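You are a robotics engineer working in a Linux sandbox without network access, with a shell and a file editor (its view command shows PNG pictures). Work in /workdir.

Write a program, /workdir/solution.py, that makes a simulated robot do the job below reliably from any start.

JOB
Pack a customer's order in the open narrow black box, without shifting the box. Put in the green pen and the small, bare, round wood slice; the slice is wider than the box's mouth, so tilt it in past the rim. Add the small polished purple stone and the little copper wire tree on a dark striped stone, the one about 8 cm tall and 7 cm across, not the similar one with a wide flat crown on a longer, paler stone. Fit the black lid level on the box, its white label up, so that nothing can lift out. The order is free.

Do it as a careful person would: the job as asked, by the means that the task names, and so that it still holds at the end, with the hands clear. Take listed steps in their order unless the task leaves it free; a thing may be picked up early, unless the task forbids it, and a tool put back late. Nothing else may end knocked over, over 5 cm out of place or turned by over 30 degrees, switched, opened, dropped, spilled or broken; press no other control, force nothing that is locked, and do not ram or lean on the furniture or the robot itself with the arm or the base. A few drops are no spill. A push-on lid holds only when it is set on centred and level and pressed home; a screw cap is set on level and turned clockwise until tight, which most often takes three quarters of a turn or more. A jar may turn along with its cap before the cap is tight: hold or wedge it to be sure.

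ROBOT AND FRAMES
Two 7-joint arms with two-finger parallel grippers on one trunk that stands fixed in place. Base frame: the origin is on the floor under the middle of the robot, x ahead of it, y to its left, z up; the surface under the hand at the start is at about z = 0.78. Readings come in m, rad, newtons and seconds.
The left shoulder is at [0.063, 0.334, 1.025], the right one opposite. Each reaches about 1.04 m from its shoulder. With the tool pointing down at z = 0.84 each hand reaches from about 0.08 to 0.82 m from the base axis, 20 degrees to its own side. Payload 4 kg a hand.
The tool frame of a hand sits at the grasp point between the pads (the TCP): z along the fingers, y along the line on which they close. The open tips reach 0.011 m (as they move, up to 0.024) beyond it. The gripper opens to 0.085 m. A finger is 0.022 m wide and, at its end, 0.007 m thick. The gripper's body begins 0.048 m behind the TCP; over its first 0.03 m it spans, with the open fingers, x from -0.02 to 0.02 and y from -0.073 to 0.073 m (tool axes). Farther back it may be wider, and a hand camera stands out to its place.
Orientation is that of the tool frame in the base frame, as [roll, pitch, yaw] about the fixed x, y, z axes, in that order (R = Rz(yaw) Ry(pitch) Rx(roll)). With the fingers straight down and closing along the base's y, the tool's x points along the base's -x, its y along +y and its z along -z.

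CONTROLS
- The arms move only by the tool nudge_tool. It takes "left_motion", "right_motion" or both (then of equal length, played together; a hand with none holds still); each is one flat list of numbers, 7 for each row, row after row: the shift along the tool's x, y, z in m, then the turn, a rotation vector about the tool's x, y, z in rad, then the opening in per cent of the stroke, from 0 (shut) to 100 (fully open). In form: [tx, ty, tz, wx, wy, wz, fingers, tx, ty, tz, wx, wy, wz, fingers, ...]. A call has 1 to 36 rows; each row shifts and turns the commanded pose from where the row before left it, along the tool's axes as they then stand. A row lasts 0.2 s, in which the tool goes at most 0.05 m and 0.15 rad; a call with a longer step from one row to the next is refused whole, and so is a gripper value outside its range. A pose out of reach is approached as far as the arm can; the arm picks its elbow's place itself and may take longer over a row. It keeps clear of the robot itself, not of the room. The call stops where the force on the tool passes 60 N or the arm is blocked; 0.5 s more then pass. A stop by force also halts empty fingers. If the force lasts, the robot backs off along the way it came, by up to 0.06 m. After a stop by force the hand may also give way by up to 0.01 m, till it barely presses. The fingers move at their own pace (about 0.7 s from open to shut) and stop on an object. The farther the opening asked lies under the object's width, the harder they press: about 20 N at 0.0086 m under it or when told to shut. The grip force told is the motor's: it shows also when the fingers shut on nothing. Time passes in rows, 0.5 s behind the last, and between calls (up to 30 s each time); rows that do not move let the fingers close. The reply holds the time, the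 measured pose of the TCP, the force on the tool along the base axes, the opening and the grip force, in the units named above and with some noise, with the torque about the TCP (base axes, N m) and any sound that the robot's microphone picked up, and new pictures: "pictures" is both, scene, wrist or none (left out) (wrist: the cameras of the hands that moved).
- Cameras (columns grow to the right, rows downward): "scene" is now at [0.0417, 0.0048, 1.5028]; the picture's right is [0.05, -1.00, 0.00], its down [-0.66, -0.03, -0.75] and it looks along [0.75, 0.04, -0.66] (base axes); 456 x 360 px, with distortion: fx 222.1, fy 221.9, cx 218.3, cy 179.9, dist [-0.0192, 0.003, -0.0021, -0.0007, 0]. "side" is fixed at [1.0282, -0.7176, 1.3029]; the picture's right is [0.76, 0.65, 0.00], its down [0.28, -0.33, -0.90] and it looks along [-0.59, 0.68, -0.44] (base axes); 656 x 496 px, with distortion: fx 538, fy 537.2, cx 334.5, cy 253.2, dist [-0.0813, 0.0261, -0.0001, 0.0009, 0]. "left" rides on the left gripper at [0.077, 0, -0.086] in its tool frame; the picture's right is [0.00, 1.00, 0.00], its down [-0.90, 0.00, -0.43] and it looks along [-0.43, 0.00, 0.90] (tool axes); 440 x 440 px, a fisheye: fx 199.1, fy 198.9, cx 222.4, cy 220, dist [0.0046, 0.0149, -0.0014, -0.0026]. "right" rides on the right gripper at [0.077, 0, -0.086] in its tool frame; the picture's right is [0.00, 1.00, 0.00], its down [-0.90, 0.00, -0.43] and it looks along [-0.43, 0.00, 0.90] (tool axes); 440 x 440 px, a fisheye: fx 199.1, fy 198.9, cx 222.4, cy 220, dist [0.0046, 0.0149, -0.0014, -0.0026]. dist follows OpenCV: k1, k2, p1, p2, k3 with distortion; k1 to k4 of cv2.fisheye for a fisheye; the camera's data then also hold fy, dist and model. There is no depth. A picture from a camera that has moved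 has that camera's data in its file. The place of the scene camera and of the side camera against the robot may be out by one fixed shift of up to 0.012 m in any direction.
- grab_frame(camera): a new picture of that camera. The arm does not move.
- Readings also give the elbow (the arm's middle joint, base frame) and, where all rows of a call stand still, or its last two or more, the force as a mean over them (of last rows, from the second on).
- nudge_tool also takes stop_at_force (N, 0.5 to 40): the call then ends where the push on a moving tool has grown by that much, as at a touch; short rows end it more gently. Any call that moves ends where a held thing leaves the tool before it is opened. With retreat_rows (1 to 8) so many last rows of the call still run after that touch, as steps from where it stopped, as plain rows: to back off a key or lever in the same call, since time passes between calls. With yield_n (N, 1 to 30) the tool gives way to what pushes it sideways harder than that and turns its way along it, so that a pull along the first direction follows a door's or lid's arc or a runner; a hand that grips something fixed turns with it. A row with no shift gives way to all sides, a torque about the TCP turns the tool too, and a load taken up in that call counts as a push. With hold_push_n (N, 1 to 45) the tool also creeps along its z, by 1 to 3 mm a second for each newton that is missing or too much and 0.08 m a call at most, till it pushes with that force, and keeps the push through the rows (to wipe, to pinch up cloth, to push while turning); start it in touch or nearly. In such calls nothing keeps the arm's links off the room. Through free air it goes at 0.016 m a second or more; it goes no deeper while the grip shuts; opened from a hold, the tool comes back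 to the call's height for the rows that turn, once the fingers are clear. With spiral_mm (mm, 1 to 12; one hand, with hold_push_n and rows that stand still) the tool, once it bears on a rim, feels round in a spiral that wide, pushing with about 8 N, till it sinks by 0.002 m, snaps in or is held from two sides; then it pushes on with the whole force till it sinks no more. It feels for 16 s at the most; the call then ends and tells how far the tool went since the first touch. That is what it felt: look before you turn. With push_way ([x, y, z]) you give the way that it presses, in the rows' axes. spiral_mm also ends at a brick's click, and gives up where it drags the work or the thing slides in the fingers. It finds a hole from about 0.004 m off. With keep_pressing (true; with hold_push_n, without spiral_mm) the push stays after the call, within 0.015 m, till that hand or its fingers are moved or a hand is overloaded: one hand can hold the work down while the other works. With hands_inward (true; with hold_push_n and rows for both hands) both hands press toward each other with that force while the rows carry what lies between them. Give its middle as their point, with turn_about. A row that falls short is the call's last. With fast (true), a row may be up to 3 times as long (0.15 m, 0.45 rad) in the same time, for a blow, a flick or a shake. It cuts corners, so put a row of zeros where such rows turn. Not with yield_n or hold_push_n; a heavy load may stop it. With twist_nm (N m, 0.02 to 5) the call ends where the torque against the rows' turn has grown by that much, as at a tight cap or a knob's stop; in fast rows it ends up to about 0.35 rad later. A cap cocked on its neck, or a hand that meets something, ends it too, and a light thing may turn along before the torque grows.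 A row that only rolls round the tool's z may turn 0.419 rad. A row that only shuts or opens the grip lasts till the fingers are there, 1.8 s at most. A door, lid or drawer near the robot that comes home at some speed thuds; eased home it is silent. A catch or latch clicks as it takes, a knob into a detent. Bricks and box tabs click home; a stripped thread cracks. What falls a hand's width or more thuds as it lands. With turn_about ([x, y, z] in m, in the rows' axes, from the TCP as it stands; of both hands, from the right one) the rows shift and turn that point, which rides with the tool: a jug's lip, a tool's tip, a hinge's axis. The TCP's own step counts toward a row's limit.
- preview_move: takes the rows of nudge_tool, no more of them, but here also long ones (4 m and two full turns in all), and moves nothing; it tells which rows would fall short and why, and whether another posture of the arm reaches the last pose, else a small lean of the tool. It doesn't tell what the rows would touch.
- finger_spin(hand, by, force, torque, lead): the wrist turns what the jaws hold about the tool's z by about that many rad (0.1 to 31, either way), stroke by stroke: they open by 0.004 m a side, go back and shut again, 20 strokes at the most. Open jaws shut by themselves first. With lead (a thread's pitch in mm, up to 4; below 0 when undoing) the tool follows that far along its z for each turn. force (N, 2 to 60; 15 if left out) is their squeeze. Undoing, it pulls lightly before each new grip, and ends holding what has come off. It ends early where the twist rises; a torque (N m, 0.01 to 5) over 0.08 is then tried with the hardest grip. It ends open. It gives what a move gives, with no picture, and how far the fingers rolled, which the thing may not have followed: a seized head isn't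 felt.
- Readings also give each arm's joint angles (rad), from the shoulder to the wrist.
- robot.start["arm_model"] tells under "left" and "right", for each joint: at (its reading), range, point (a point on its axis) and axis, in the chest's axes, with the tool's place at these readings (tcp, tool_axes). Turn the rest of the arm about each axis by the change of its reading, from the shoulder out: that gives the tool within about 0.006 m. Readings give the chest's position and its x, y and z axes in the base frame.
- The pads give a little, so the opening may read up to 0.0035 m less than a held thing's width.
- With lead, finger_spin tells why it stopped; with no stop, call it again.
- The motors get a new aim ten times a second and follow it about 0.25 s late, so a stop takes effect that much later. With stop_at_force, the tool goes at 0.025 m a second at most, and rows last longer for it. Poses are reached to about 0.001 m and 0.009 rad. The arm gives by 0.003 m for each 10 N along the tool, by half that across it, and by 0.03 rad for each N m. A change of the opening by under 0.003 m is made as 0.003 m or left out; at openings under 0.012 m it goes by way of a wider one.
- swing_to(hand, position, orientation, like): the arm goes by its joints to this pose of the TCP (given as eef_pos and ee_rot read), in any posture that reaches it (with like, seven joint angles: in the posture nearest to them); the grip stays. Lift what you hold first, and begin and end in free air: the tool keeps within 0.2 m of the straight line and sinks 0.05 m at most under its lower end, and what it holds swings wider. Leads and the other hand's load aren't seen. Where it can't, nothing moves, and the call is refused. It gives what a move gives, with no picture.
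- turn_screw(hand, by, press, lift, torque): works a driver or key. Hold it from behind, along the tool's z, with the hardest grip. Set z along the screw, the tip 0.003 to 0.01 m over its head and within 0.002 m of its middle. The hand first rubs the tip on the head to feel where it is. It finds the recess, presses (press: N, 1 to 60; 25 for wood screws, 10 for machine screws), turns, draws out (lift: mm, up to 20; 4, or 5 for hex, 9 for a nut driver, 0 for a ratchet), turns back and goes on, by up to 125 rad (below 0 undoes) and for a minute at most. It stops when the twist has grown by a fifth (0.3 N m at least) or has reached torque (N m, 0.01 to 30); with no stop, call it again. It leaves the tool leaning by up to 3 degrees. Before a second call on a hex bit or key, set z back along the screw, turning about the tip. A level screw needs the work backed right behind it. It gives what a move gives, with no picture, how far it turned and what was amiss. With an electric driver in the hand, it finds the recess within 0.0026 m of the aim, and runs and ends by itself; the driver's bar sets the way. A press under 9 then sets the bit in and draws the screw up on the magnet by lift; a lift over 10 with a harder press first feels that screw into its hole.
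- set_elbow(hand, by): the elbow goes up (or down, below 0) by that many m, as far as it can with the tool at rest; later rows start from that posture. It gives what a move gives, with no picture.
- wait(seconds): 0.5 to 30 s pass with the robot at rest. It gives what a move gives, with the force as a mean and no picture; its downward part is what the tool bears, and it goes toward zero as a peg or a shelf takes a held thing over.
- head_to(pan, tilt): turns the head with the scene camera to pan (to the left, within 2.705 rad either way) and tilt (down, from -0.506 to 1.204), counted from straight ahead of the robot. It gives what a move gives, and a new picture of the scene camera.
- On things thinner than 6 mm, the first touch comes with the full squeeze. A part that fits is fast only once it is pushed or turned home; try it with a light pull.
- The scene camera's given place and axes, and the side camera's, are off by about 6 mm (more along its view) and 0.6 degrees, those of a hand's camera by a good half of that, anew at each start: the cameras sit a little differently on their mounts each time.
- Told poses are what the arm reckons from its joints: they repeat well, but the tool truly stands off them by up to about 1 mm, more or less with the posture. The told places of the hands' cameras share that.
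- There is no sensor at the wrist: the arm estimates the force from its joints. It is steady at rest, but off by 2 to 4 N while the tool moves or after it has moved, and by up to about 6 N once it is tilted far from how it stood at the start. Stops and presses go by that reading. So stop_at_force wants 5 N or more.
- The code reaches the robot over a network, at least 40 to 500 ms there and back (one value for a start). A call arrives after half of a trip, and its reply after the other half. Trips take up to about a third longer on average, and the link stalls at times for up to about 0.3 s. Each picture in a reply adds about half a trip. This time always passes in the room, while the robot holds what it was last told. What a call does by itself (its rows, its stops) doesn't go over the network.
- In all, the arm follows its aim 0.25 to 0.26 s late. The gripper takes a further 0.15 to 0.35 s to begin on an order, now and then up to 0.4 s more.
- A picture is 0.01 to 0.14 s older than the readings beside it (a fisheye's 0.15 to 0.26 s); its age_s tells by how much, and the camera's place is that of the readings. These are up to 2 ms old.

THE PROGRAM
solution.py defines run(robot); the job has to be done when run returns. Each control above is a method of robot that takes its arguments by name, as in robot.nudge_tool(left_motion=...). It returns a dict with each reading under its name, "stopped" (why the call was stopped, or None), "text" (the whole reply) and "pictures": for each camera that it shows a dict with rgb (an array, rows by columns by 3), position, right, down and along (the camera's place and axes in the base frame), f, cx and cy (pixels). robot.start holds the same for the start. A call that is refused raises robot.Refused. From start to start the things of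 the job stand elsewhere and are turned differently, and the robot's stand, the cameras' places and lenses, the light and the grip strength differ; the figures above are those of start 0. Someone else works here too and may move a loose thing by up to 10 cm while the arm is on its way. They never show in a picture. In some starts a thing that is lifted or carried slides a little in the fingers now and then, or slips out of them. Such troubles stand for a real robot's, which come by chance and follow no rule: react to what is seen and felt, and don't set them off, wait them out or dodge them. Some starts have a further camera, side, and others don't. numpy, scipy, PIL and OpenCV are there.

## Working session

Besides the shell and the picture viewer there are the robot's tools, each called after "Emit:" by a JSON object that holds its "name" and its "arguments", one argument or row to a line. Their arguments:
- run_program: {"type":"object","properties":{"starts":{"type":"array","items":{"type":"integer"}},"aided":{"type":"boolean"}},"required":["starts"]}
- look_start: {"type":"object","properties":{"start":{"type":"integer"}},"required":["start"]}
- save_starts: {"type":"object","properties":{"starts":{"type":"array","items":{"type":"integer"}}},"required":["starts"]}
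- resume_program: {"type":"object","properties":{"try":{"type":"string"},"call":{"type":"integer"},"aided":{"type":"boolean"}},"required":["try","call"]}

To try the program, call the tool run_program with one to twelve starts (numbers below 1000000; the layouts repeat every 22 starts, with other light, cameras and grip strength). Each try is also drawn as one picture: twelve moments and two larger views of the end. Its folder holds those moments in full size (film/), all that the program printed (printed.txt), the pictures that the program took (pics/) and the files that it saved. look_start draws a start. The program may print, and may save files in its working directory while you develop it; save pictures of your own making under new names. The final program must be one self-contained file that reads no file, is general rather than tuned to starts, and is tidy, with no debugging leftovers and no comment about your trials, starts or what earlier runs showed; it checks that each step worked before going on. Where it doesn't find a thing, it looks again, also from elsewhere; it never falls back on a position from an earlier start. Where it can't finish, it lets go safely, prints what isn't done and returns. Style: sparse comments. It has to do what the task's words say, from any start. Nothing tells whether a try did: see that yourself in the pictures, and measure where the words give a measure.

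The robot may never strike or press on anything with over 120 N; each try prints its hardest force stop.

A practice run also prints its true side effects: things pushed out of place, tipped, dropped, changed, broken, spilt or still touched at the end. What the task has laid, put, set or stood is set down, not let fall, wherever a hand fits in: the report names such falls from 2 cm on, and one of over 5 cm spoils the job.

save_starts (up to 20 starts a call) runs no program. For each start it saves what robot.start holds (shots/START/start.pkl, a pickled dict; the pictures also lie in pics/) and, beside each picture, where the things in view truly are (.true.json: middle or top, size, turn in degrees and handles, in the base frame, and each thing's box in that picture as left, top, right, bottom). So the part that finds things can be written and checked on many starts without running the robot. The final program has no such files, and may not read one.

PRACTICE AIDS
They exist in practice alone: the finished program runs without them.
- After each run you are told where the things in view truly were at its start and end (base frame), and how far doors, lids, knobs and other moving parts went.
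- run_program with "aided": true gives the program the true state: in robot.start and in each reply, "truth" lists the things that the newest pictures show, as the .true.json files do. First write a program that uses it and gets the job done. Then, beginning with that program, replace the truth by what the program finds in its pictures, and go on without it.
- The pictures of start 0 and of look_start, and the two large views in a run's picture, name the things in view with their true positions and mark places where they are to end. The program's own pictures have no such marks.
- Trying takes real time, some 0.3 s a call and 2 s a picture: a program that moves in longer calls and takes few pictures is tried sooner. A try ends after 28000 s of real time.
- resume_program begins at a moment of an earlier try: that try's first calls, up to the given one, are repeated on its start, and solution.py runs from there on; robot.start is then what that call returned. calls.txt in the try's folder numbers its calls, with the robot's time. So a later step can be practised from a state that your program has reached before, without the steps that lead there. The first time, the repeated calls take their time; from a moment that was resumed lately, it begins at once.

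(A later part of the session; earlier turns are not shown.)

View /workdir/v/a.png

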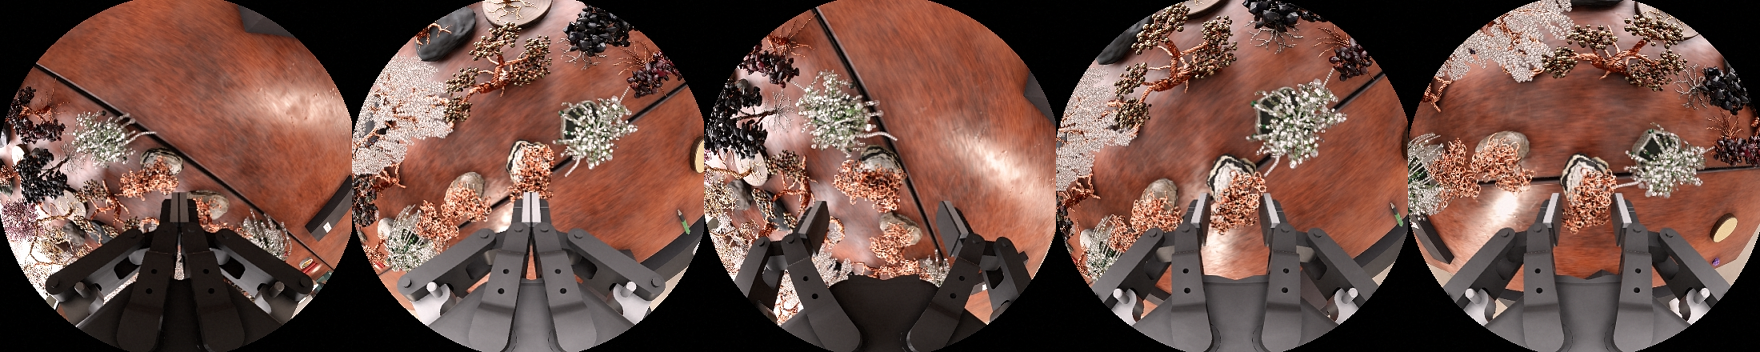

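```bash
cd /workdir && ls && wc -l src/*.py && cat src/a_geom.py src/b1_view.py
```

```text
__pycache__
build.sh
cal
dev.py
hull.npz
lib0.py
mont.py
pics
prog.py
runs
shots
solution.py
src
start0
stone_rad.npy
t1.py
t10.py
t11.py
t12.py
t13.py
t14.py
t15.py
t16.py
t17.py
t18.py
t2.py
t3.py
t4.py
t5.py
t6.py
t7.py
t8.py
t9.py
tools_truth.py
tree_learn.py
tree_tables.py
treeviews.pkl
v
vis0.py
  167 src/a_geom.py
  141 src/b1_view.py
  164 src/b2_find.py
  134 src/b3_tree.py
   78 src/b4_locate.py
  219 src/c_plan.py
   93 src/d_move.py
  274 src/e_job.py
   82 src/x_aided.py
   72 src/x_dev.py
   13 src/x_survey.py
   13 src/x_test.py
 1450 total
"""Packs pen, purple stone, wood slice and wire tree into the black box and fits the lid."""
from collections import namedtuple
from functools import lru_cache
from itertools import combinations, product

import cv2
import numpy as np
from scipy.ndimage import distance_transform_edt, map_coordinates
from scipy.optimize import least_squares
from scipy.spatial.transform import Rotation

TABLE = 0.78
# Length, width and height. A thing's frame lies under its middle, with x along its length.
SIZE = {
    "box": (0.162, 0.067, 0.097),
    "lid": (0.170, 0.075, 0.028),
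    "pen": (0.142, 0.012, 0.010),
    "stone": (0.028, 0.022, 0.014),
    "slice": (0.068, 0.068, 0.014),
    "tree": (0.073, 0.059, 0.079),
}
INNER = (0.079, 0.0315)
FLOOR = 0.004
RIM = SIZE["box"][2]
LID_TOP = 0.003

SHOULDER = {"left": np.array([0.063, 0.334, 1.025]), "right": np.array([0.063, -0.334, 1.025])}
OUTWARD = {"left": 1, "right": -1}
UPPER_ARM, FOREARM, WRIST = 0.4208, 0.3145, 0.3095
STROKE = 0.0852
CAMERA = np.array([0.077, 0.0, -0.086])


# ---------------------------------------------------------------- poses

def turn(x=0.0, y=0.0, z=0.0):
    T = np.eye(4)
    T[:3, :3] = cv2.Rodrigues(np.array([x, y, z], float))[0]
    return T


def shift(x=0.0, y=0.0, z=0.0):
    T = np.eye(4)
    T[:3, 3] = x, y, z
    return T


def on_table(x, y, yaw=0.0):
    return shift(x, y, TABLE) @ turn(z=yaw)


def apply(T, points):
    return np.asarray(points) @ T[:3, :3].T + T[:3, 3]


def inverse(T):
    return np.linalg.inv(T)


def heading(T):
    return np.arctan2(T[1, 0], T[0, 0])


def wrap(angle):
    return (angle + np.pi) % (2 * np.pi) - np.pi


def angle_of(T):
    return np.arccos(np.clip((np.trace(T[:3, :3]) - 1) / 2, -1, 1))


def attitude_of(T):
    return shift(*-T[:3, 3]) @ T


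def unit(v):
    return v / (np.linalg.norm(v, axis=-1, keepdims=True) + 1e-12)


DOWN = turn(y=np.pi)
HALF_TURN = turn(z=np.pi)


def lean_and_yaw(T):
    axis = np.cross([0, 0, -1], T[:3, 2])
    lean = unit(axis) * np.arctan2(np.linalg.norm(axis), -T[2, 2])
    return lean, heading(turn(*-lean) @ T @ DOWN)


def tool_pose(position, lean, yaw):
    return shift(*position) @ turn(*lean) @ turn(z=yaw) @ DOWN


# ---------------------------------------------------------------- the arm and its hand

def posture(hand, T):
    """Shoulder-to-wrist distance, wrist bend and wrist roll, with the elbow up and a little out."""
    wrist = T[:3, 3] - WRIST * T[:3, 2]
    span = np.linalg.norm(wrist - SHOULDER[hand])
    way = (wrist - SHOULDER[hand]) / span
    d = np.clip(span, 0.2, 0.73)
    along = (d * d + UPPER_ARM ** 2 - FOREARM ** 2) / (2 * d)
    side = unit(np.array([-way[1], way[0], 0.0]))
    out = 0.8 * np.cross(way, side) + 0.6 * OUTWARD[hand] * side
    forearm = unit((d - along) * way - np.sqrt(UPPER_ARM ** 2 - along ** 2) * out) @ T[:3, :3]
    return span, np.arccos(np.clip(forearm[2], -1, 1)), np.arctan2(forearm[1], -forearm[0]) % (2 * np.pi)


def strain(hand, T):
    """0 for an easy pose, rising toward the arm's limits, infinite beyond them."""
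    span, bend, roll = posture(hand, T)
    roll = abs(roll - np.pi)
    if not (0.33 < span < 0.715 and 0.6 < bend < 1.92 and roll < 2.7):
        return np.inf
    excess = (span - 0.66) / 0.055, (0.42 - span) / 0.09, (bend - 1.7) / 0.3, (0.9 - bend) / 0.3, (roll - 2.1) / 0.6
    return sum(max(e, 0.0) ** 2 for e in excess)


def tip_reach(gap):
    return np.sqrt(0.0571 ** 2 - (gap / 2 - 0.005) ** 2) - 0.032


def block(low, high, spacing):
    axes = [np.linspace(a, b, int(np.ceil((b - a) / spacing)) + 1) for a, b in zip(low, high)]
    return np.array(list(product(*axes)))


@lru_cache(maxsize=None)
def hand_points(gap):
    """Points on the outside of the gripper, in the tool frame."""
    y, z = gap / 2, tip_reach(gap)
    knuckle = np.interp(gap, [0, 0.03, 0.064, 0.085], [0.062, 0.066, 0.069, 0.069])
    knuckle_z = np.interp(gap, [0, 0.03, 0.064, 0.085], [-0.063, -0.070, -0.079, -0.087])
    outline = np.array([
        (0.011, y, z), (0.011, y + 0.007, z), (0.011, y + 0.007, z - 0.006), (0.009, y + 0.014, z - 0.007),
        (0.011, y + 0.014, z - 0.038), (0.014, y + 0.029, z - 0.045), (0.016, y + 0.032, z - 0.052),
        (0.016, knuckle, knuckle_z), (0.016, knuckle - 0.003, knuckle_z - 0.008), (0.022, 0.040, -0.085),
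        (0.034, 0.030, -0.100)])
    edge = np.vstack([np.linspace(a, b, int(np.linalg.norm(b - a) / 0.008) + 2) for a, b in zip(outline, outline[1:])])
    parts = [edge * (sx, sy, 1) for sx in (-1, 0, 1) for sy in (-1, 1)]
    parts.append(block((-0.02, -y - 0.01, z - 0.045), (0.02, y + 0.01, z - 0.045), 0.02))
    parts.append(block((-0.058, -0.02, -0.125), (-0.03, 0.02, -0.085), 0.02))
    parts.append(block((0.06, -0.018, -0.12), (0.1, 0.018, -0.082), 0.02))
    parts.append(block((-0.08, -0.045, -0.18), (0.08, 0.045, -0.155), 0.04))
    ring = np.linspace(0, 2 * np.pi, 12, endpoint=False)
    for depth in np.arange(-0.11, -0.36, -0.04):
        parts.append(np.column_stack([0.047 * np.cos(ring), 0.047 * np.sin(ring), np.full(12, depth)]))
    return np.vstack(parts)


@lru_cache(maxsize=None)
def thing_points(name):
    length, width, height = SIZE[name]
    if name == "slice":
        ring = np.linspace(0, 2 * np.pi, 24, endpoint=False)
        return np.array([(length / 2 * np.cos(a), width / 2 * np.sin(a), z) for a in ring for z in (0, height)])
    return block((-length / 2, -width / 2, 0), (length / 2, width / 2, height), 0.02)


def distances(name, pose, points):
    half = np.array(SIZE[name]) / 2
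    local = apply(inverse(pose), points) - (0, 0, half[2])
    if name in ("slice", "tree"):
        out = np.column_stack([np.hypot(local[:, 0], local[:, 1]) - half[0], abs(local[:, 2]) - half[2]])
    else:
        out = abs(local) - half
    return np.linalg.norm(np.maximum(out, 0), axis=1) + np.minimum(out.max(1), 0)


# ---------------------------------------------------------------- pictures

def blur(image, sigma):
    return cv2.GaussianBlur(image, (0, 0), sigma)


def plane(xs, ys, z):
    x, y = np.meshgrid(xs, ys, indexing="ij")
    return np.stack([x, y, np.full_like(x, z)], -1).astype(np.float32)


class View:
    """A picture from a hand camera. mount holds that camera's shift and turn from its told place."""

    def __init__(self, hand, picture, tool, gap, mount):
        self.hand, self.picture, self.tool, self.gap, self.mount = hand, picture, tool, gap, mount
        self.focal = np.array([picture["f"], picture["fy"]])
        self.centre = np.array([picture["cx"], picture["cy"]])
        self.told = shift(*picture["position"])
        self.told[:3, :3] = Rotation.from_matrix(np.transpose([picture[k] for k in ("right", "down", "along")])).as_matrix()
        self.rgb = picture["rgb"].astype(np.float32)
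        self.maps = {}

    @property
    def pose(self):
        return self.told @ shift(*self.mount[:3]) @ turn(*self.mount[3:])

    def bend(self, angle):
        k, a2 = self.picture["dist"], angle * angle
        return 1 + a2 * (float(k[0]) + a2 * (float(k[1]) + a2 * (float(k[2]) + a2 * float(k[3]))))

    def project(self, points):
        points = np.asarray(points)
        seen = apply(inverse(self.pose).astype(points.dtype), points)
        off_axis = np.hypot(seen[..., 0], seen[..., 1]) + 1e-9
        angle = np.minimum(np.arctan2(off_axis, seen[..., 2]), 1.5)
        return seen[..., :2] * (angle * self.bend(angle) / off_axis)[..., None] * self.focal + self.centre

    def rays(self, pixels):
        flat = (np.asarray(pixels) - self.centre) / self.focal
        radius = np.linalg.norm(flat, axis=-1, keepdims=True) + 1e-9
        angle = radius
        for _ in range(4):
            angle = radius / self.bend(angle)
        return np.concatenate([flat * np.sin(angle) / radius, np.cos(angle)], -1) @ self.pose[:3, :3].T

    def at_height(self, pixels, z):
        rays, eye = self.rays(pixels), self.pose[:3, 3]
        return eye + rays * (z - eye[2]) / np.minimum(rays[..., 2:], -1e-3)

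    def map(self, make):
        if make not in self.maps:
            self.maps[make] = make(self).astype(np.float32)
        return self.maps[make]

    def read(self, make, pixels):
        pixels = np.asarray(pixels, np.float32)
        flat = pixels.reshape(-1, 2)
        padded = np.vstack([flat, np.zeros((-len(flat) % 512, 2), np.float32)]).reshape(-1, 512, 2)
        image = self.map(make)
        values = cv2.remap(image, padded, None, cv2.INTER_LINEAR).reshape(-1, *image.shape[2:])
        return values[:len(flat)].reshape(pixels.shape[:-1] + image.shape[2:])

    def sample(self, make, points):
        """A map's values where the points show, and whether they do."""
        pixels = self.project(points)
        return self.read(make, pixels), self.read(open_view, pixels) > 0.99


def open_view(view):
    """Where the picture shows more than the hand itself."""
    mask = np.zeros(view.rgb.shape[:2], np.uint8)
    cv2.circle(mask, tuple(view.centre.astype(int)), int(1.1 * view.focal[0]), 1, -1)
    mask[[0, -1]] = mask[:, [0, -1]] = 0
    y, z = view.gap / 2, tip_reach(view.gap)
    for side in (-1, 1):
        parts = [block((-0.012, y, z - 0.04), (0.012, y + 0.013, z), 0.01),
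                 np.vstack([block((-0.021, y - 0.004, z - 0.05), (0.021, y + 0.034, z - 0.036), 0.01),
                            block((-0.021, 0.004, -0.1), (0.021, 0.07, -0.09), 0.01)]),
                 block((-0.04, 0, -0.13), (0.04, 0.04, -0.066), 0.01)]
        for part in parts:
            pixels = view.project(apply(view.tool, part * (1, side, 1)))
            cv2.fillConvexPoly(mask, cv2.convexHull(np.int32(pixels.round())), 0)
    return cv2.erode(mask, np.ones((3, 3)))


def colour(view):
    return view.rgb


def grain(view):
    brightness = np.log(view.rgb.sum(2) + 30)
    return np.tanh(12 * (blur(brightness, 0.7) - blur(brightness, 5)))


def table_matches(views, reach):
    """Pixel pairs at which two views show the same spot of the table's grain."""
    pitch, size = 0.001, 44
    xs, ys = np.arange(0.3, 0.8, pitch), np.arange(-0.55, 0.7, pitch)
    table = plane(xs, ys, TABLE)
    flats = []
    for view in views:
        values, shown = view.sample(grain, table)
        near = np.linalg.norm(table - view.pose[:3, 3], axis=-1) < 1.5 * (view.pose[2, 3] - TABLE)
        flats.append((values, shown & near))
    found = {}
    for i, j in product(range(reach, len(xs) - size - reach, 30), range(reach, len(ys) - size - reach, 30)):
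        wide = np.s_[i - reach:i + size + reach, j - reach:j + size + reach]
        showing = [k for k, (_, shown) in enumerate(flats) if shown[wide].all()]
        for a, b in combinations(showing, 2):
            fit = cv2.matchTemplate(flats[b][0][wide], flats[a][0][i:i + size, j:j + size], cv2.TM_CCOEFF_NORMED)
            p, q = np.unravel_index(fit.argmax(), fit.shape)
            if fit[p, q] < 0.55 or not (0 < p < 2 * reach and 0 < q < 2 * reach):
                continue
            slope = np.array([fit[p + 1, q] - fit[p - 1, q], fit[p, q + 1] - fit[p, q - 1]]) / 2
            curve = 2 * fit[p, q] - np.array([fit[p + 1, q] + fit[p - 1, q], fit[p, q + 1] + fit[p, q - 1]])
            if curve.min() > 0.02:
                spot = table[i + size // 2, j + size // 2].astype(float)
                found.setdefault((a, b), []).append((spot, spot + pitch * np.append((p - reach, q - reach) + slope / curve, 0)))
    return [(views[a], views[b], views[a].project(np.array(s)[:, 0]), views[b].project(np.array(s)[:, 1]))
            for (a, b), s in found.items()]


def calibrate(views, mounts):
    """Finds how each hand camera sits on its mount: all views must agree on the table top."""
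    def disagreement(values):
        for mount, part in zip(mounts.values(), values.reshape(-1, 6)):
            mount[:] = part
        gaps = [(a.at_height(p, TABLE) - b.at_height(q, TABLE))[:, :2].ravel() for a, b, p, q in matches]
        return np.concatenate(gaps + [0.1 * values]) / 0.001

    values = np.zeros(6 * len(mounts))
    for reach, scales in ((16, (3.0, 1.0)), (4, (0.4,))):
        matches = table_matches(views, reach)
        for scale in scales:
            values = least_squares(disagreement, values, loss="cauchy", f_scale=scale, x_scale=0.001, max_nfev=15).x
    for view in views:
        view.maps.pop(open_view)
    return disagreement(values)
```

```bash
cd /workdir && cat src/b2_find.py && cut -c1-200 src/b3_tree.py && cat src/b4_locate.py
```

```text
# ---------------------------------------------------------------- finding plain shapes

def ramp(value, low, high):
    return np.clip((value - low) / (high - low), 0, 1)


def ratio(view, over, under):
    smooth = blur(view.rgb, 0.6) + 12
    return np.log(smooth[..., over] / smooth[..., under])


def green(view):
    return ramp(ratio(view, 1, 0), -0.1, 0.25) * ramp(ratio(view, 1, 2), 0.05, 0.2)


def purple(view):
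    return ramp(ratio(view, 2, 1), 0.03, 0.25)


def pale(view):
    return ramp(ratio(view, 0, 1), 0.32, 0.22) * ramp(ratio(view, 1, 2), 0.02, 0.08) * ramp(view.rgb[..., 1], 70, 120)


def black(view):
    return ramp(ratio(view, 0, 1), 0.33, 0.17) * ramp(view.rgb[..., 1], 165, 125)


def bare_table(view):
    return ramp(ratio(view, 0, 1) - ratio(view, 1, 2), -0.02, 0.12)


def oval(a, b, z, count=24):
    angles = np.linspace(0, 2 * np.pi, count, endpoint=False)
    return np.column_stack([a * np.cos(angles), b * np.sin(angles), np.full(count, z)])


def cuboid(name):
    length, width, height = SIZE[name]
    return np.array(list(product((-length / 2, length / 2), (-width / 2, width / 2), (0, height))))


# tint: how much a pixel looks like the thing; height: of its plainest section; corners: of the part that has the tint.
Look = namedtuple("Look", "tint height corners")
LOOKS = {
    "box": Look(black, RIM, cuboid("box")),
    "lid": Look(black, 0.028, cuboid("lid")),
    "pen": Look(green, 0.005, np.vstack([oval(0.0052, 0.0052, x, 12)[:, ::-1] for x in (-0.062, 0.02)]) + (0, 0.001, 0.005)),
    "stone": Look(purple, 0.007, np.vstack([oval(0.0138 * k, 0.011 * k, z)
                                            for k, z in ((0.6, 0.001), (0.9, 0.004), (1, 0.007), (0.9, 0.01), (0.6, 0.013))])),
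    "slice": Look(pale, 0.014, oval(0.032, 0.032, 0.014, 48)),
}


def mosaic(views, make, xs, ys, z):
    """The mean of a map over the views on a level plane, the nearer views counting more, and their weight."""
    points = plane(xs, ys, z)
    total, weight = np.zeros((2, len(xs), len(ys)), np.float32)
    for view in views:
        values, shown = view.sample(make, points)
        distance = np.linalg.norm(points - view.pose[:3, 3], axis=-1)
        share = shown * ramp((view.pose[2, 3] - z) / distance, 0.3, 0.8) ** 2 * (0.25 / distance) ** 2
        total += share * values
        weight += share
    return total / (weight + 1e-3), weight


def bench_edges(views):
    """The front and right edges of the work table, and the joint behind which the stock stands."""
    xs, ys = np.arange(0.2, 0.95, 0.002), np.arange(-0.7, 0.6, 0.002)
    table = mosaic(views, bare_table, xs, ys, TABLE)[0]
    light = mosaic(views, grain, xs, ys, TABLE)[0]
    middle = abs(ys - 0.1) < 0.4

    def step(profile):
        return np.convolve(profile, np.repeat([1.0, -1.0], 12), "valid").argmax() + 12

    front = step(np.median(table[:, middle], 1))
    back = front + 60 + np.median(light[front + 60:, middle], 1).argmin()
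    return xs[front], xs[back], ys[step(np.median(table[front:back], 0))]


def candidates(name, views, area, count=4):
    """Poses within the area (x from, x to, y from, y to) at which the thing's section fits its tint best."""
    tint, height, corners = LOOKS[name]
    pitch = 0.002 if name in ("pen", "stone") else 0.003
    radius = int(np.linalg.norm(corners[:, :2], axis=1).max() / pitch) + 6
    xs, ys = (np.arange(low - radius * pitch, high + radius * pitch, pitch) for low, high in (area[:2], area[2:]))
    values, weight = mosaic(views, tint, xs, ys, TABLE + height)
    yaws = np.radians({"slice": [0], "stone": range(0, 180, 30), "pen": range(0, 360, 6)}.get(name, range(0, 180, 5)))
    scores = []
    for yaw in yaws:
        inside = np.zeros((2 * radius + 1,) * 2, np.float32)
        hull = cv2.convexHull(np.int32((apply(turn(z=yaw), corners)[:, 1::-1] / pitch + radius) * 16))
        cv2.fillConvexPoly(inside, hull, 1, shift=4)
        around = cv2.dilate(inside, cv2.getStructuringElement(cv2.MORPH_ELLIPSE, (9, 9))) - inside
        scores.append(cv2.matchTemplate(values, inside / inside.sum() - around / around.sum(), cv2.TM_CCORR))
    scores, found = np.array(scores), []
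    for _ in range(count):
        k, i, j = np.unravel_index(scores.argmax(), scores.shape)
        if scores[k, i, j] < 0.15:
            break
        found.append(on_table(xs[i + radius], ys[j + radius], yaws[k]))
        scores[:, max(i - 10, 0):i + 11, max(j - 10, 0):j + 11] = 0
    return found


def outline(view, pose, corners):
    """Points along the outline of a convex shape, in its own frame, and the outward directions in the picture."""
    seen = apply(inverse(view.pose) @ pose, corners)
    toward = unit(seen.mean(0))
    right = unit(np.cross([0, 1, 0], toward))
    flat = seen @ np.transpose([right, np.cross(toward, right)]) / np.maximum(seen @ toward, 0.01)[:, None]
    loop = cv2.convexHull(np.float32(flat), returnPoints=False).ravel()
    lengths = np.linalg.norm(flat[np.roll(loop, -1)] - flat[loop], axis=1) * view.focal[0]
    run = np.append(0, np.cumsum(lengths))
    stations = np.arange(1.0, run[-1], 2.5)
    side = np.searchsorted(run, stations) - 1
    along = (corners[np.roll(loop, -1)] - corners[loop])[side]
    points = corners[loop][side] + along * ((stations - run[side]) / lengths[side])[:, None]
    tangent = unit(view.project(apply(pose, points + 0.01 * along)) - view.project(apply(pose, points)))
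    return points, tangent[:, ::-1] * (1, -1)


def edges(view, pose, look, reach):
    """For each point of the outline that is in view: the nearest edge at which the thing's tint ends."""
    points, normals = outline(view, pose, look.corners)
    steps = np.arange(-reach - 2, reach + 2.1, 0.5)
    pixels = view.project(apply(pose, points))[:, None] + normals[:, None] * steps[:, None]
    shown = view.read(open_view, pixels[:, len(steps) // 2]) > 0.99
    tint, rgb = view.read(look.tint, pixels), np.sqrt(view.read(colour, pixels) + 10)
    change = np.linalg.norm(rgb[:, 5:-3] - rgb[:, 3:-5], axis=-1)
    ending = ramp(tint[:, :-8] - tint[:, 8:], 0.1, 0.5)
    best = np.clip((change * ending * (1 - 0.4 * (steps[4:-4] / reach) ** 2)).argmax(1), 1, change.shape[1] - 2)
    rows = np.arange(len(points))
    before, peak, after = (change[rows, best + d] for d in (-1, 0, 1))
    offset = steps[4:-4][best] + 0.5 * np.clip((after - before) / np.maximum(4 * peak - 2 * (before + after), 1e-3), -1, 1)
    good = shown & (ending[rows, best] > 0.3) & (peak > 0.25)
    found = pixels[:, len(steps) // 2] + normals * offset[:, None]
    return (view, points[good], normals[good], found[good]), shown.sum()


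def fit_outline(name, views, place, slack):
    """Finds the move for which place(move, view) puts the thing's outline on its edges; also the share that fits."""
    def misfit(move):
        gaps = [((view.project(apply(place(move, view), points)) - found) * normals).sum(1) + 1000 * move[-1]
                for view, points, normals, found in marks]
        return np.concatenate(gaps + [move[:-1] / slack, 3000 * move[-1:]])

    move = np.zeros(len(slack) + 1)
    for reach in (8, 5, 3, 2):
        marks, shown = zip(*(edges(view, place(move, view), LOOKS[name], reach) for view in views))
        move = least_squares(misfit, move, loss="cauchy", f_scale=reach / 4, x_scale=0.001, max_nfev=12).x
    return move, (abs(misfit(move)[:-len(move)]) < 1.2).sum() / (sum(shown) + 10)


def showing(views, point, count):
    """The views that show a point best: from near, from above and clear of the fingers."""
    def merit(view):
        way = view.pose[:3, 3] - point
        return view.sample(colour, point + oval(0.03, 0.03, 0, 8))[1].mean() * way[2] / np.linalg.norm(way) ** 3

    return [view for view in sorted(views, key=merit, reverse=True)[:count] if merit(view) > 0]


# ---------------------------------------------------------------- finding the tree

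# The striped stone, from a point inside it: its radius in mm for every 20 degrees round and 16 degrees up,
# and its shade for every 6 degrees round and, from 48 degrees up, every 4 degrees down.
BASE_MIDDLE = np.array([-0.004, 0.004, 0.008])
BASE_RADII = """
29 28 30 30 26 24 25 26 27 31 33 31 29 27 27 27 29 32
27 27 28 27 24 23 23 24 25 28 30 29 25 24 26 26 26 27
24 25 26 24 22 21 21 21 23 25 28 27 25 24 26 26 24 24
25 25 24 23 21 20 20 20 22 26 29 31 29 28 29 28 25 24"""
BASE_SHADES = """
899988888998878999999999987789999999898888888888888888888888
889988888888889999999989998878999999998899888888878888888788
788867888878888887777766788887999999999999887888877787888777
667788788789765553223222346887899999999999877887767677777778
778788766677413310011221223477889999999888877787668766776677
453258775233346631111232466435888889988888776687768876543222
211124351256678875211356778764457888888887544566546752222111
312122111477777887644666667777545668877765323665324422555555
222356226666555776556653225777776666555555434666434225778777
110135568633111344234420001346775667765666653344344346566552
321001257400000111000000000013432347742344322333333223122223
542000001111211222100000000111102224321111224544444322344555
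641011100122322222211110001111112332222222235654445544566555"""
# The copper crown as balls: x, y, z and radius.
CROWN = np.array([(-16, -2, 59, 13), (-7, -16, 55, 10), (-2, -2, 61, 15), (11, 3, 66, 14), (22, 7, 67, 12)]) / 1000


@lru_cache(maxsize=None)
def base_surface():
    """Points on the tree's stone, with their outward directions and shades."""
    radii = np.array([row.split() for row in BASE_RADII.strip().splitlines()], float) / 1000
    shades = np.array([list(row) for row in BASE_SHADES.split()], float).ravel()
    around, up = (a.ravel() for a in np.meshgrid(np.arange(0.0, 360, 6), np.arange(48.0, -1, -4)))
    radius = map_coordinates(np.column_stack([radii, radii[:, 0]]), [up / 16, around / 20], order=1)
    outward = Rotation.from_euler("yz", np.column_stack([-up, around]), degrees=True).apply([1, 0, 0])
    return BASE_MIDDLE + outward * radius[:, None], outward, shades


def shade(view):
    return np.log(view.rgb[..., 1] + 20)


def grey(view):
    return ramp(ratio(view, 0, 1), 0.32, 0.16)


def copper(view):
    brightness = np.log(view.rgb.sum(2) + 60)
    roughness = blur(np.sqrt(abs(brightness - blur(brightness, 1.5))), 1.3) ** 2
    return ramp(roughness, 0.015, 0.05) * ramp(blur(ratio(view, 0, 1), 1.0), 0.13, 0.26)


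class TreeProbe:
    """The points of the tree that one view shows, for poses near the given one."""

    def __init__(self, view, pose, every=1):
        points, outward, shades = (a[::every] for a in base_surface())
        eye = apply(inverse(pose), view.pose[:3, 3])

        def beside(spots, balls):
            sight, offset = unit(spots - eye)[:, None], balls[:, :3] - spots[:, None]
            return (np.linalg.norm(np.cross(offset, sight), axis=-1) - balls[:, 3]).min(1)

        def shown(spots):
            return view.sample(colour, apply(pose, spots))[1]

        weight = ramp(outward @ unit(eye), 0.1, 0.5) * ramp(beside(points, CROWN), 0, 0.004) * shown(points)
        across = unit(np.cross(eye, [0.01, 0, 1]))
        ring = oval(1, 1, 0, 12)[:, :2] @ [across, np.cross(unit(eye), across)]
        inner, outer = (np.vstack([ball[:3] + ring * (ball[3] + margin) for ball in CROWN]) for margin in (-0.004, 0.005))
        outer = outer[(beside(outer, CROWN) > 0.004) & (beside(outer, np.array([[*BASE_MIDDLE, 0.034]])) > 0)]
        parts = points[weight > 0], inner[shown(inner)], outer[shown(outer)]
        self.view, self.points, self.cuts = view, np.vstack(parts), np.cumsum([len(p) for p in parts[:2]])
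        self.amount = weight.sum() * every
        self.weight = weight[weight > 0] / max(weight.sum(), 1e-6)
        self.shades = shades[weight > 0] - shades[weight > 0] @ self.weight

    def scores(self, poses):
        """How well stripes, grey stone and copper crown fit each pose, from about 0 to 1."""
        points = self.points @ poses[:, :3, :3].transpose(0, 2, 1) + poses[:, None, :3, 3]
        base, inner, outer = np.split(self.view.project(points.astype(np.float32)), self.cuts, axis=1)
        seen = self.view.read(shade, base)
        seen = seen - (seen @ self.weight)[:, None]
        spread = (seen ** 2 @ self.weight + 0.01) * (self.shades ** 2 @ self.weight + 0.5)
        stripes = seen @ (self.shades * self.weight) / np.sqrt(spread)
        crown = sum(share * self.view.read(copper, part).sum(1) / (part.shape[1] + 1)
                    for share, part in ((1.0, inner), (-0.6, outer)) if part.size)
        return 0.6 * stripes + 0.15 * self.view.read(grey, base) @ self.weight + 0.3 * crown


def tree_scores(probes, poses):
    """poses holds a stack of poses for each probe."""
    shares = [min(probe.amount, 150) for probe in probes]
    return sum(s * p.scores(np.array(T)) for s, p, T in zip(shares, probes, poses) if s > 5) / (sum(shares) + 5)


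def fit_tree(views, place, slack):
    """Finds the move for which place(move, view) fits the tree best; also its score."""
    move, score = np.zeros(len(slack)), 0.0
    around = np.array([way for way in product((0, -1, 1), repeat=len(slack)) if np.count_nonzero(way) <= 3])
    for step in (0.003, 0.0015, 0.0007, 0.0003):
        probes = [TreeProbe(view, place(move, view)) for view in views]
        for _ in range(6):
            moves = move + step * around
            scores = tree_scores(probes, [[place(m, view) for m in moves] for view in views])
            scores = scores - 1e-4 * ((moves / slack) ** 2).sum(1)
            move, score = moves[scores.argmax()], scores.max()
            if scores.argmax() == 0:
                break
    return move, score


def tree_candidates(views, area, count=10):
    """The likeliest poses among the places that show something coppery above something grey."""
    xs, ys = (np.arange(low - 0.02, high + 0.02, 0.004) for low, high in (area[:2], area[2:]))
    crowns, bases = (mosaic(views, tint, xs, ys, TABLE + z)[0] for tint, z in ((copper, 0.062), (grey, 0.018)))
    likely = blur(crowns, 2.5) * (blur(bases, 2.5) + 0.1)
    offsets = np.array([shift(x, y) for x, y in product(np.arange(-0.016, 0.017, 0.004), repeat=2)])
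    found = []
    for _ in range(count):
        i, j = np.unravel_index(likely.argmax(), likely.shape)
        if likely[i, j] < 0.06:
            break
        likely[max(i - 7, 0):i + 8, max(j - 7, 0):j + 8] = 0
        near = showing(views, np.array([xs[i], ys[j], TABLE + 0.03]), 4)
        for yaw in np.radians(np.arange(0, 360, 20)):
            poses = offsets @ on_table(xs[i], ys[j], yaw)
            probes = [TreeProbe(view, poses[len(poses) // 2], every=2) for view in near]
            scores = np.atleast_1d(tree_scores(probes, [poses] * len(near)))
            found.append((scores.max(), poses[scores.argmax()]))
    return [pose for _, pose in sorted(found, key=lambda f: -f[0])[:8]]


# ---------------------------------------------------------------- locating

ENOUGH = {"box": 0.55, "lid": 0.62, "pen": 0.5, "stone": 0.45, "slice": 0.55, "tree": 0.6}
# Fits count a turn as the shift that it gives at this radius.
LEVER = 0.035


def fit(name, views, place, slack):
    slack = np.array(slack)
    return fit_tree(views, place, slack) if name == "tree" else fit_outline(name, views, place, slack)


def refit(name, views, pose):
    """The level pose near the given one that suits the views best, and how well it does."""
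    def place(move, view=None):
        return pose @ shift(move[0], move[1]) @ turn(z=move[2] / LEVER)

    near = showing(views, apply(pose, (0, 0, SIZE[name][2] / 2)), 6)
    if not near:
        return pose, 0.0
    move, quality = fit(name, near, place, (0.01, 0.01, 1e-5 if name == "slice" else 0.01))
    if name == "pen":
        grip, shown = zip(*(view.sample(black, apply(place(move), [(x, 0.001, 0.006) for x in (0.028, 0.045)])) for view in near))
        quality *= 0.5 + 0.5 * (np.sum(np.multiply(grip, shown)) + 0.5) / (np.sum(shown) + 0.7)
    return place(move), quality


def locate(name, views, area):
    guesses = tree_candidates(views, area) if name == "tree" else candidates(name, views, area)
    pose, quality = max((refit(name, views, guess) for guess in guesses), key=lambda f: f[1], default=(None, 0))
    return pose if quality > ENOUGH[name] else None


def in_hand(name, view, held):
    """The thing's pose in the tool frame as the view shows it, or None if it is far from the given one."""
    pads = shift(z=tip_reach(view.gap) - 0.006)

    def slid(move):
        return pads @ shift(*move[:3]) @ turn(0, move[3] / LEVER, move[4] / LEVER) @ inverse(pads) @ held

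    move, quality = fit(name, [view], lambda move, view: view.tool @ slid(move), (0.002, 0.0005, 0.001, 0.002, 0.0005))
    return slid(move) if quality > 0.85 * ENOUGH[name] else None


def in_box(name, view, box):
    """Whether the thing's tint shows through the mouth of the box."""
    tint = copper if name == "tree" else LOOKS[name].tint
    mouth = plane(np.arange(-0.075, 0.075, 0.001), np.arange(-0.028, 0.028, 0.001), RIM)
    values, shown = view.sample(tint, apply(box, mouth))
    return blur(values * shown, 150 * min(SIZE[name][:2])).max() > 0.35


def smooth_table(view):
    brightness = np.log(view.rgb.sum(2) + 60)
    roughness = blur(np.sqrt(abs(brightness - blur(brightness, 1.5))), 1.0) ** 2
    return ramp(roughness, 0.03, 0.018) * blur(view.map(bare_table), 1.0)


def stock_map(views, back, things):
    """Distance to the stock along the back of the bench, below 0 inside it. Free is what bare table shows through."""
    pitch = 0.005
    xs, ys = np.arange(back - 0.025, back + 0.15, pitch), np.arange(-0.7, 0.8, pitch)
    taken = np.zeros((len(xs), len(ys)), bool)
    for z in (0.03, 0.05, 0.07):
        votes = sum(np.multiply(*view.sample(smooth_table, plane(xs, ys, TABLE + z))) for view in views)
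        taken |= blur(np.minimum(votes, 1.5), 0.8) < 0.65
    for name, pose in things.items():
        taken &= distances(name, pose, plane(xs, ys, TABLE + 0.005).reshape(-1, 3)).reshape(taken.shape) > 0.006
    taken[-1] = True
    distance = pitch * (distance_transform_edt(~taken) - distance_transform_edt(taken))

    def lookup(points):
        cells = (points[:, :2] - (xs[0], ys[0])).T / pitch
        return map_coordinates(distance, cells, order=1, mode="nearest") + 3 * np.maximum(xs[0] - points[:, 0], 0)

    return lookup
```

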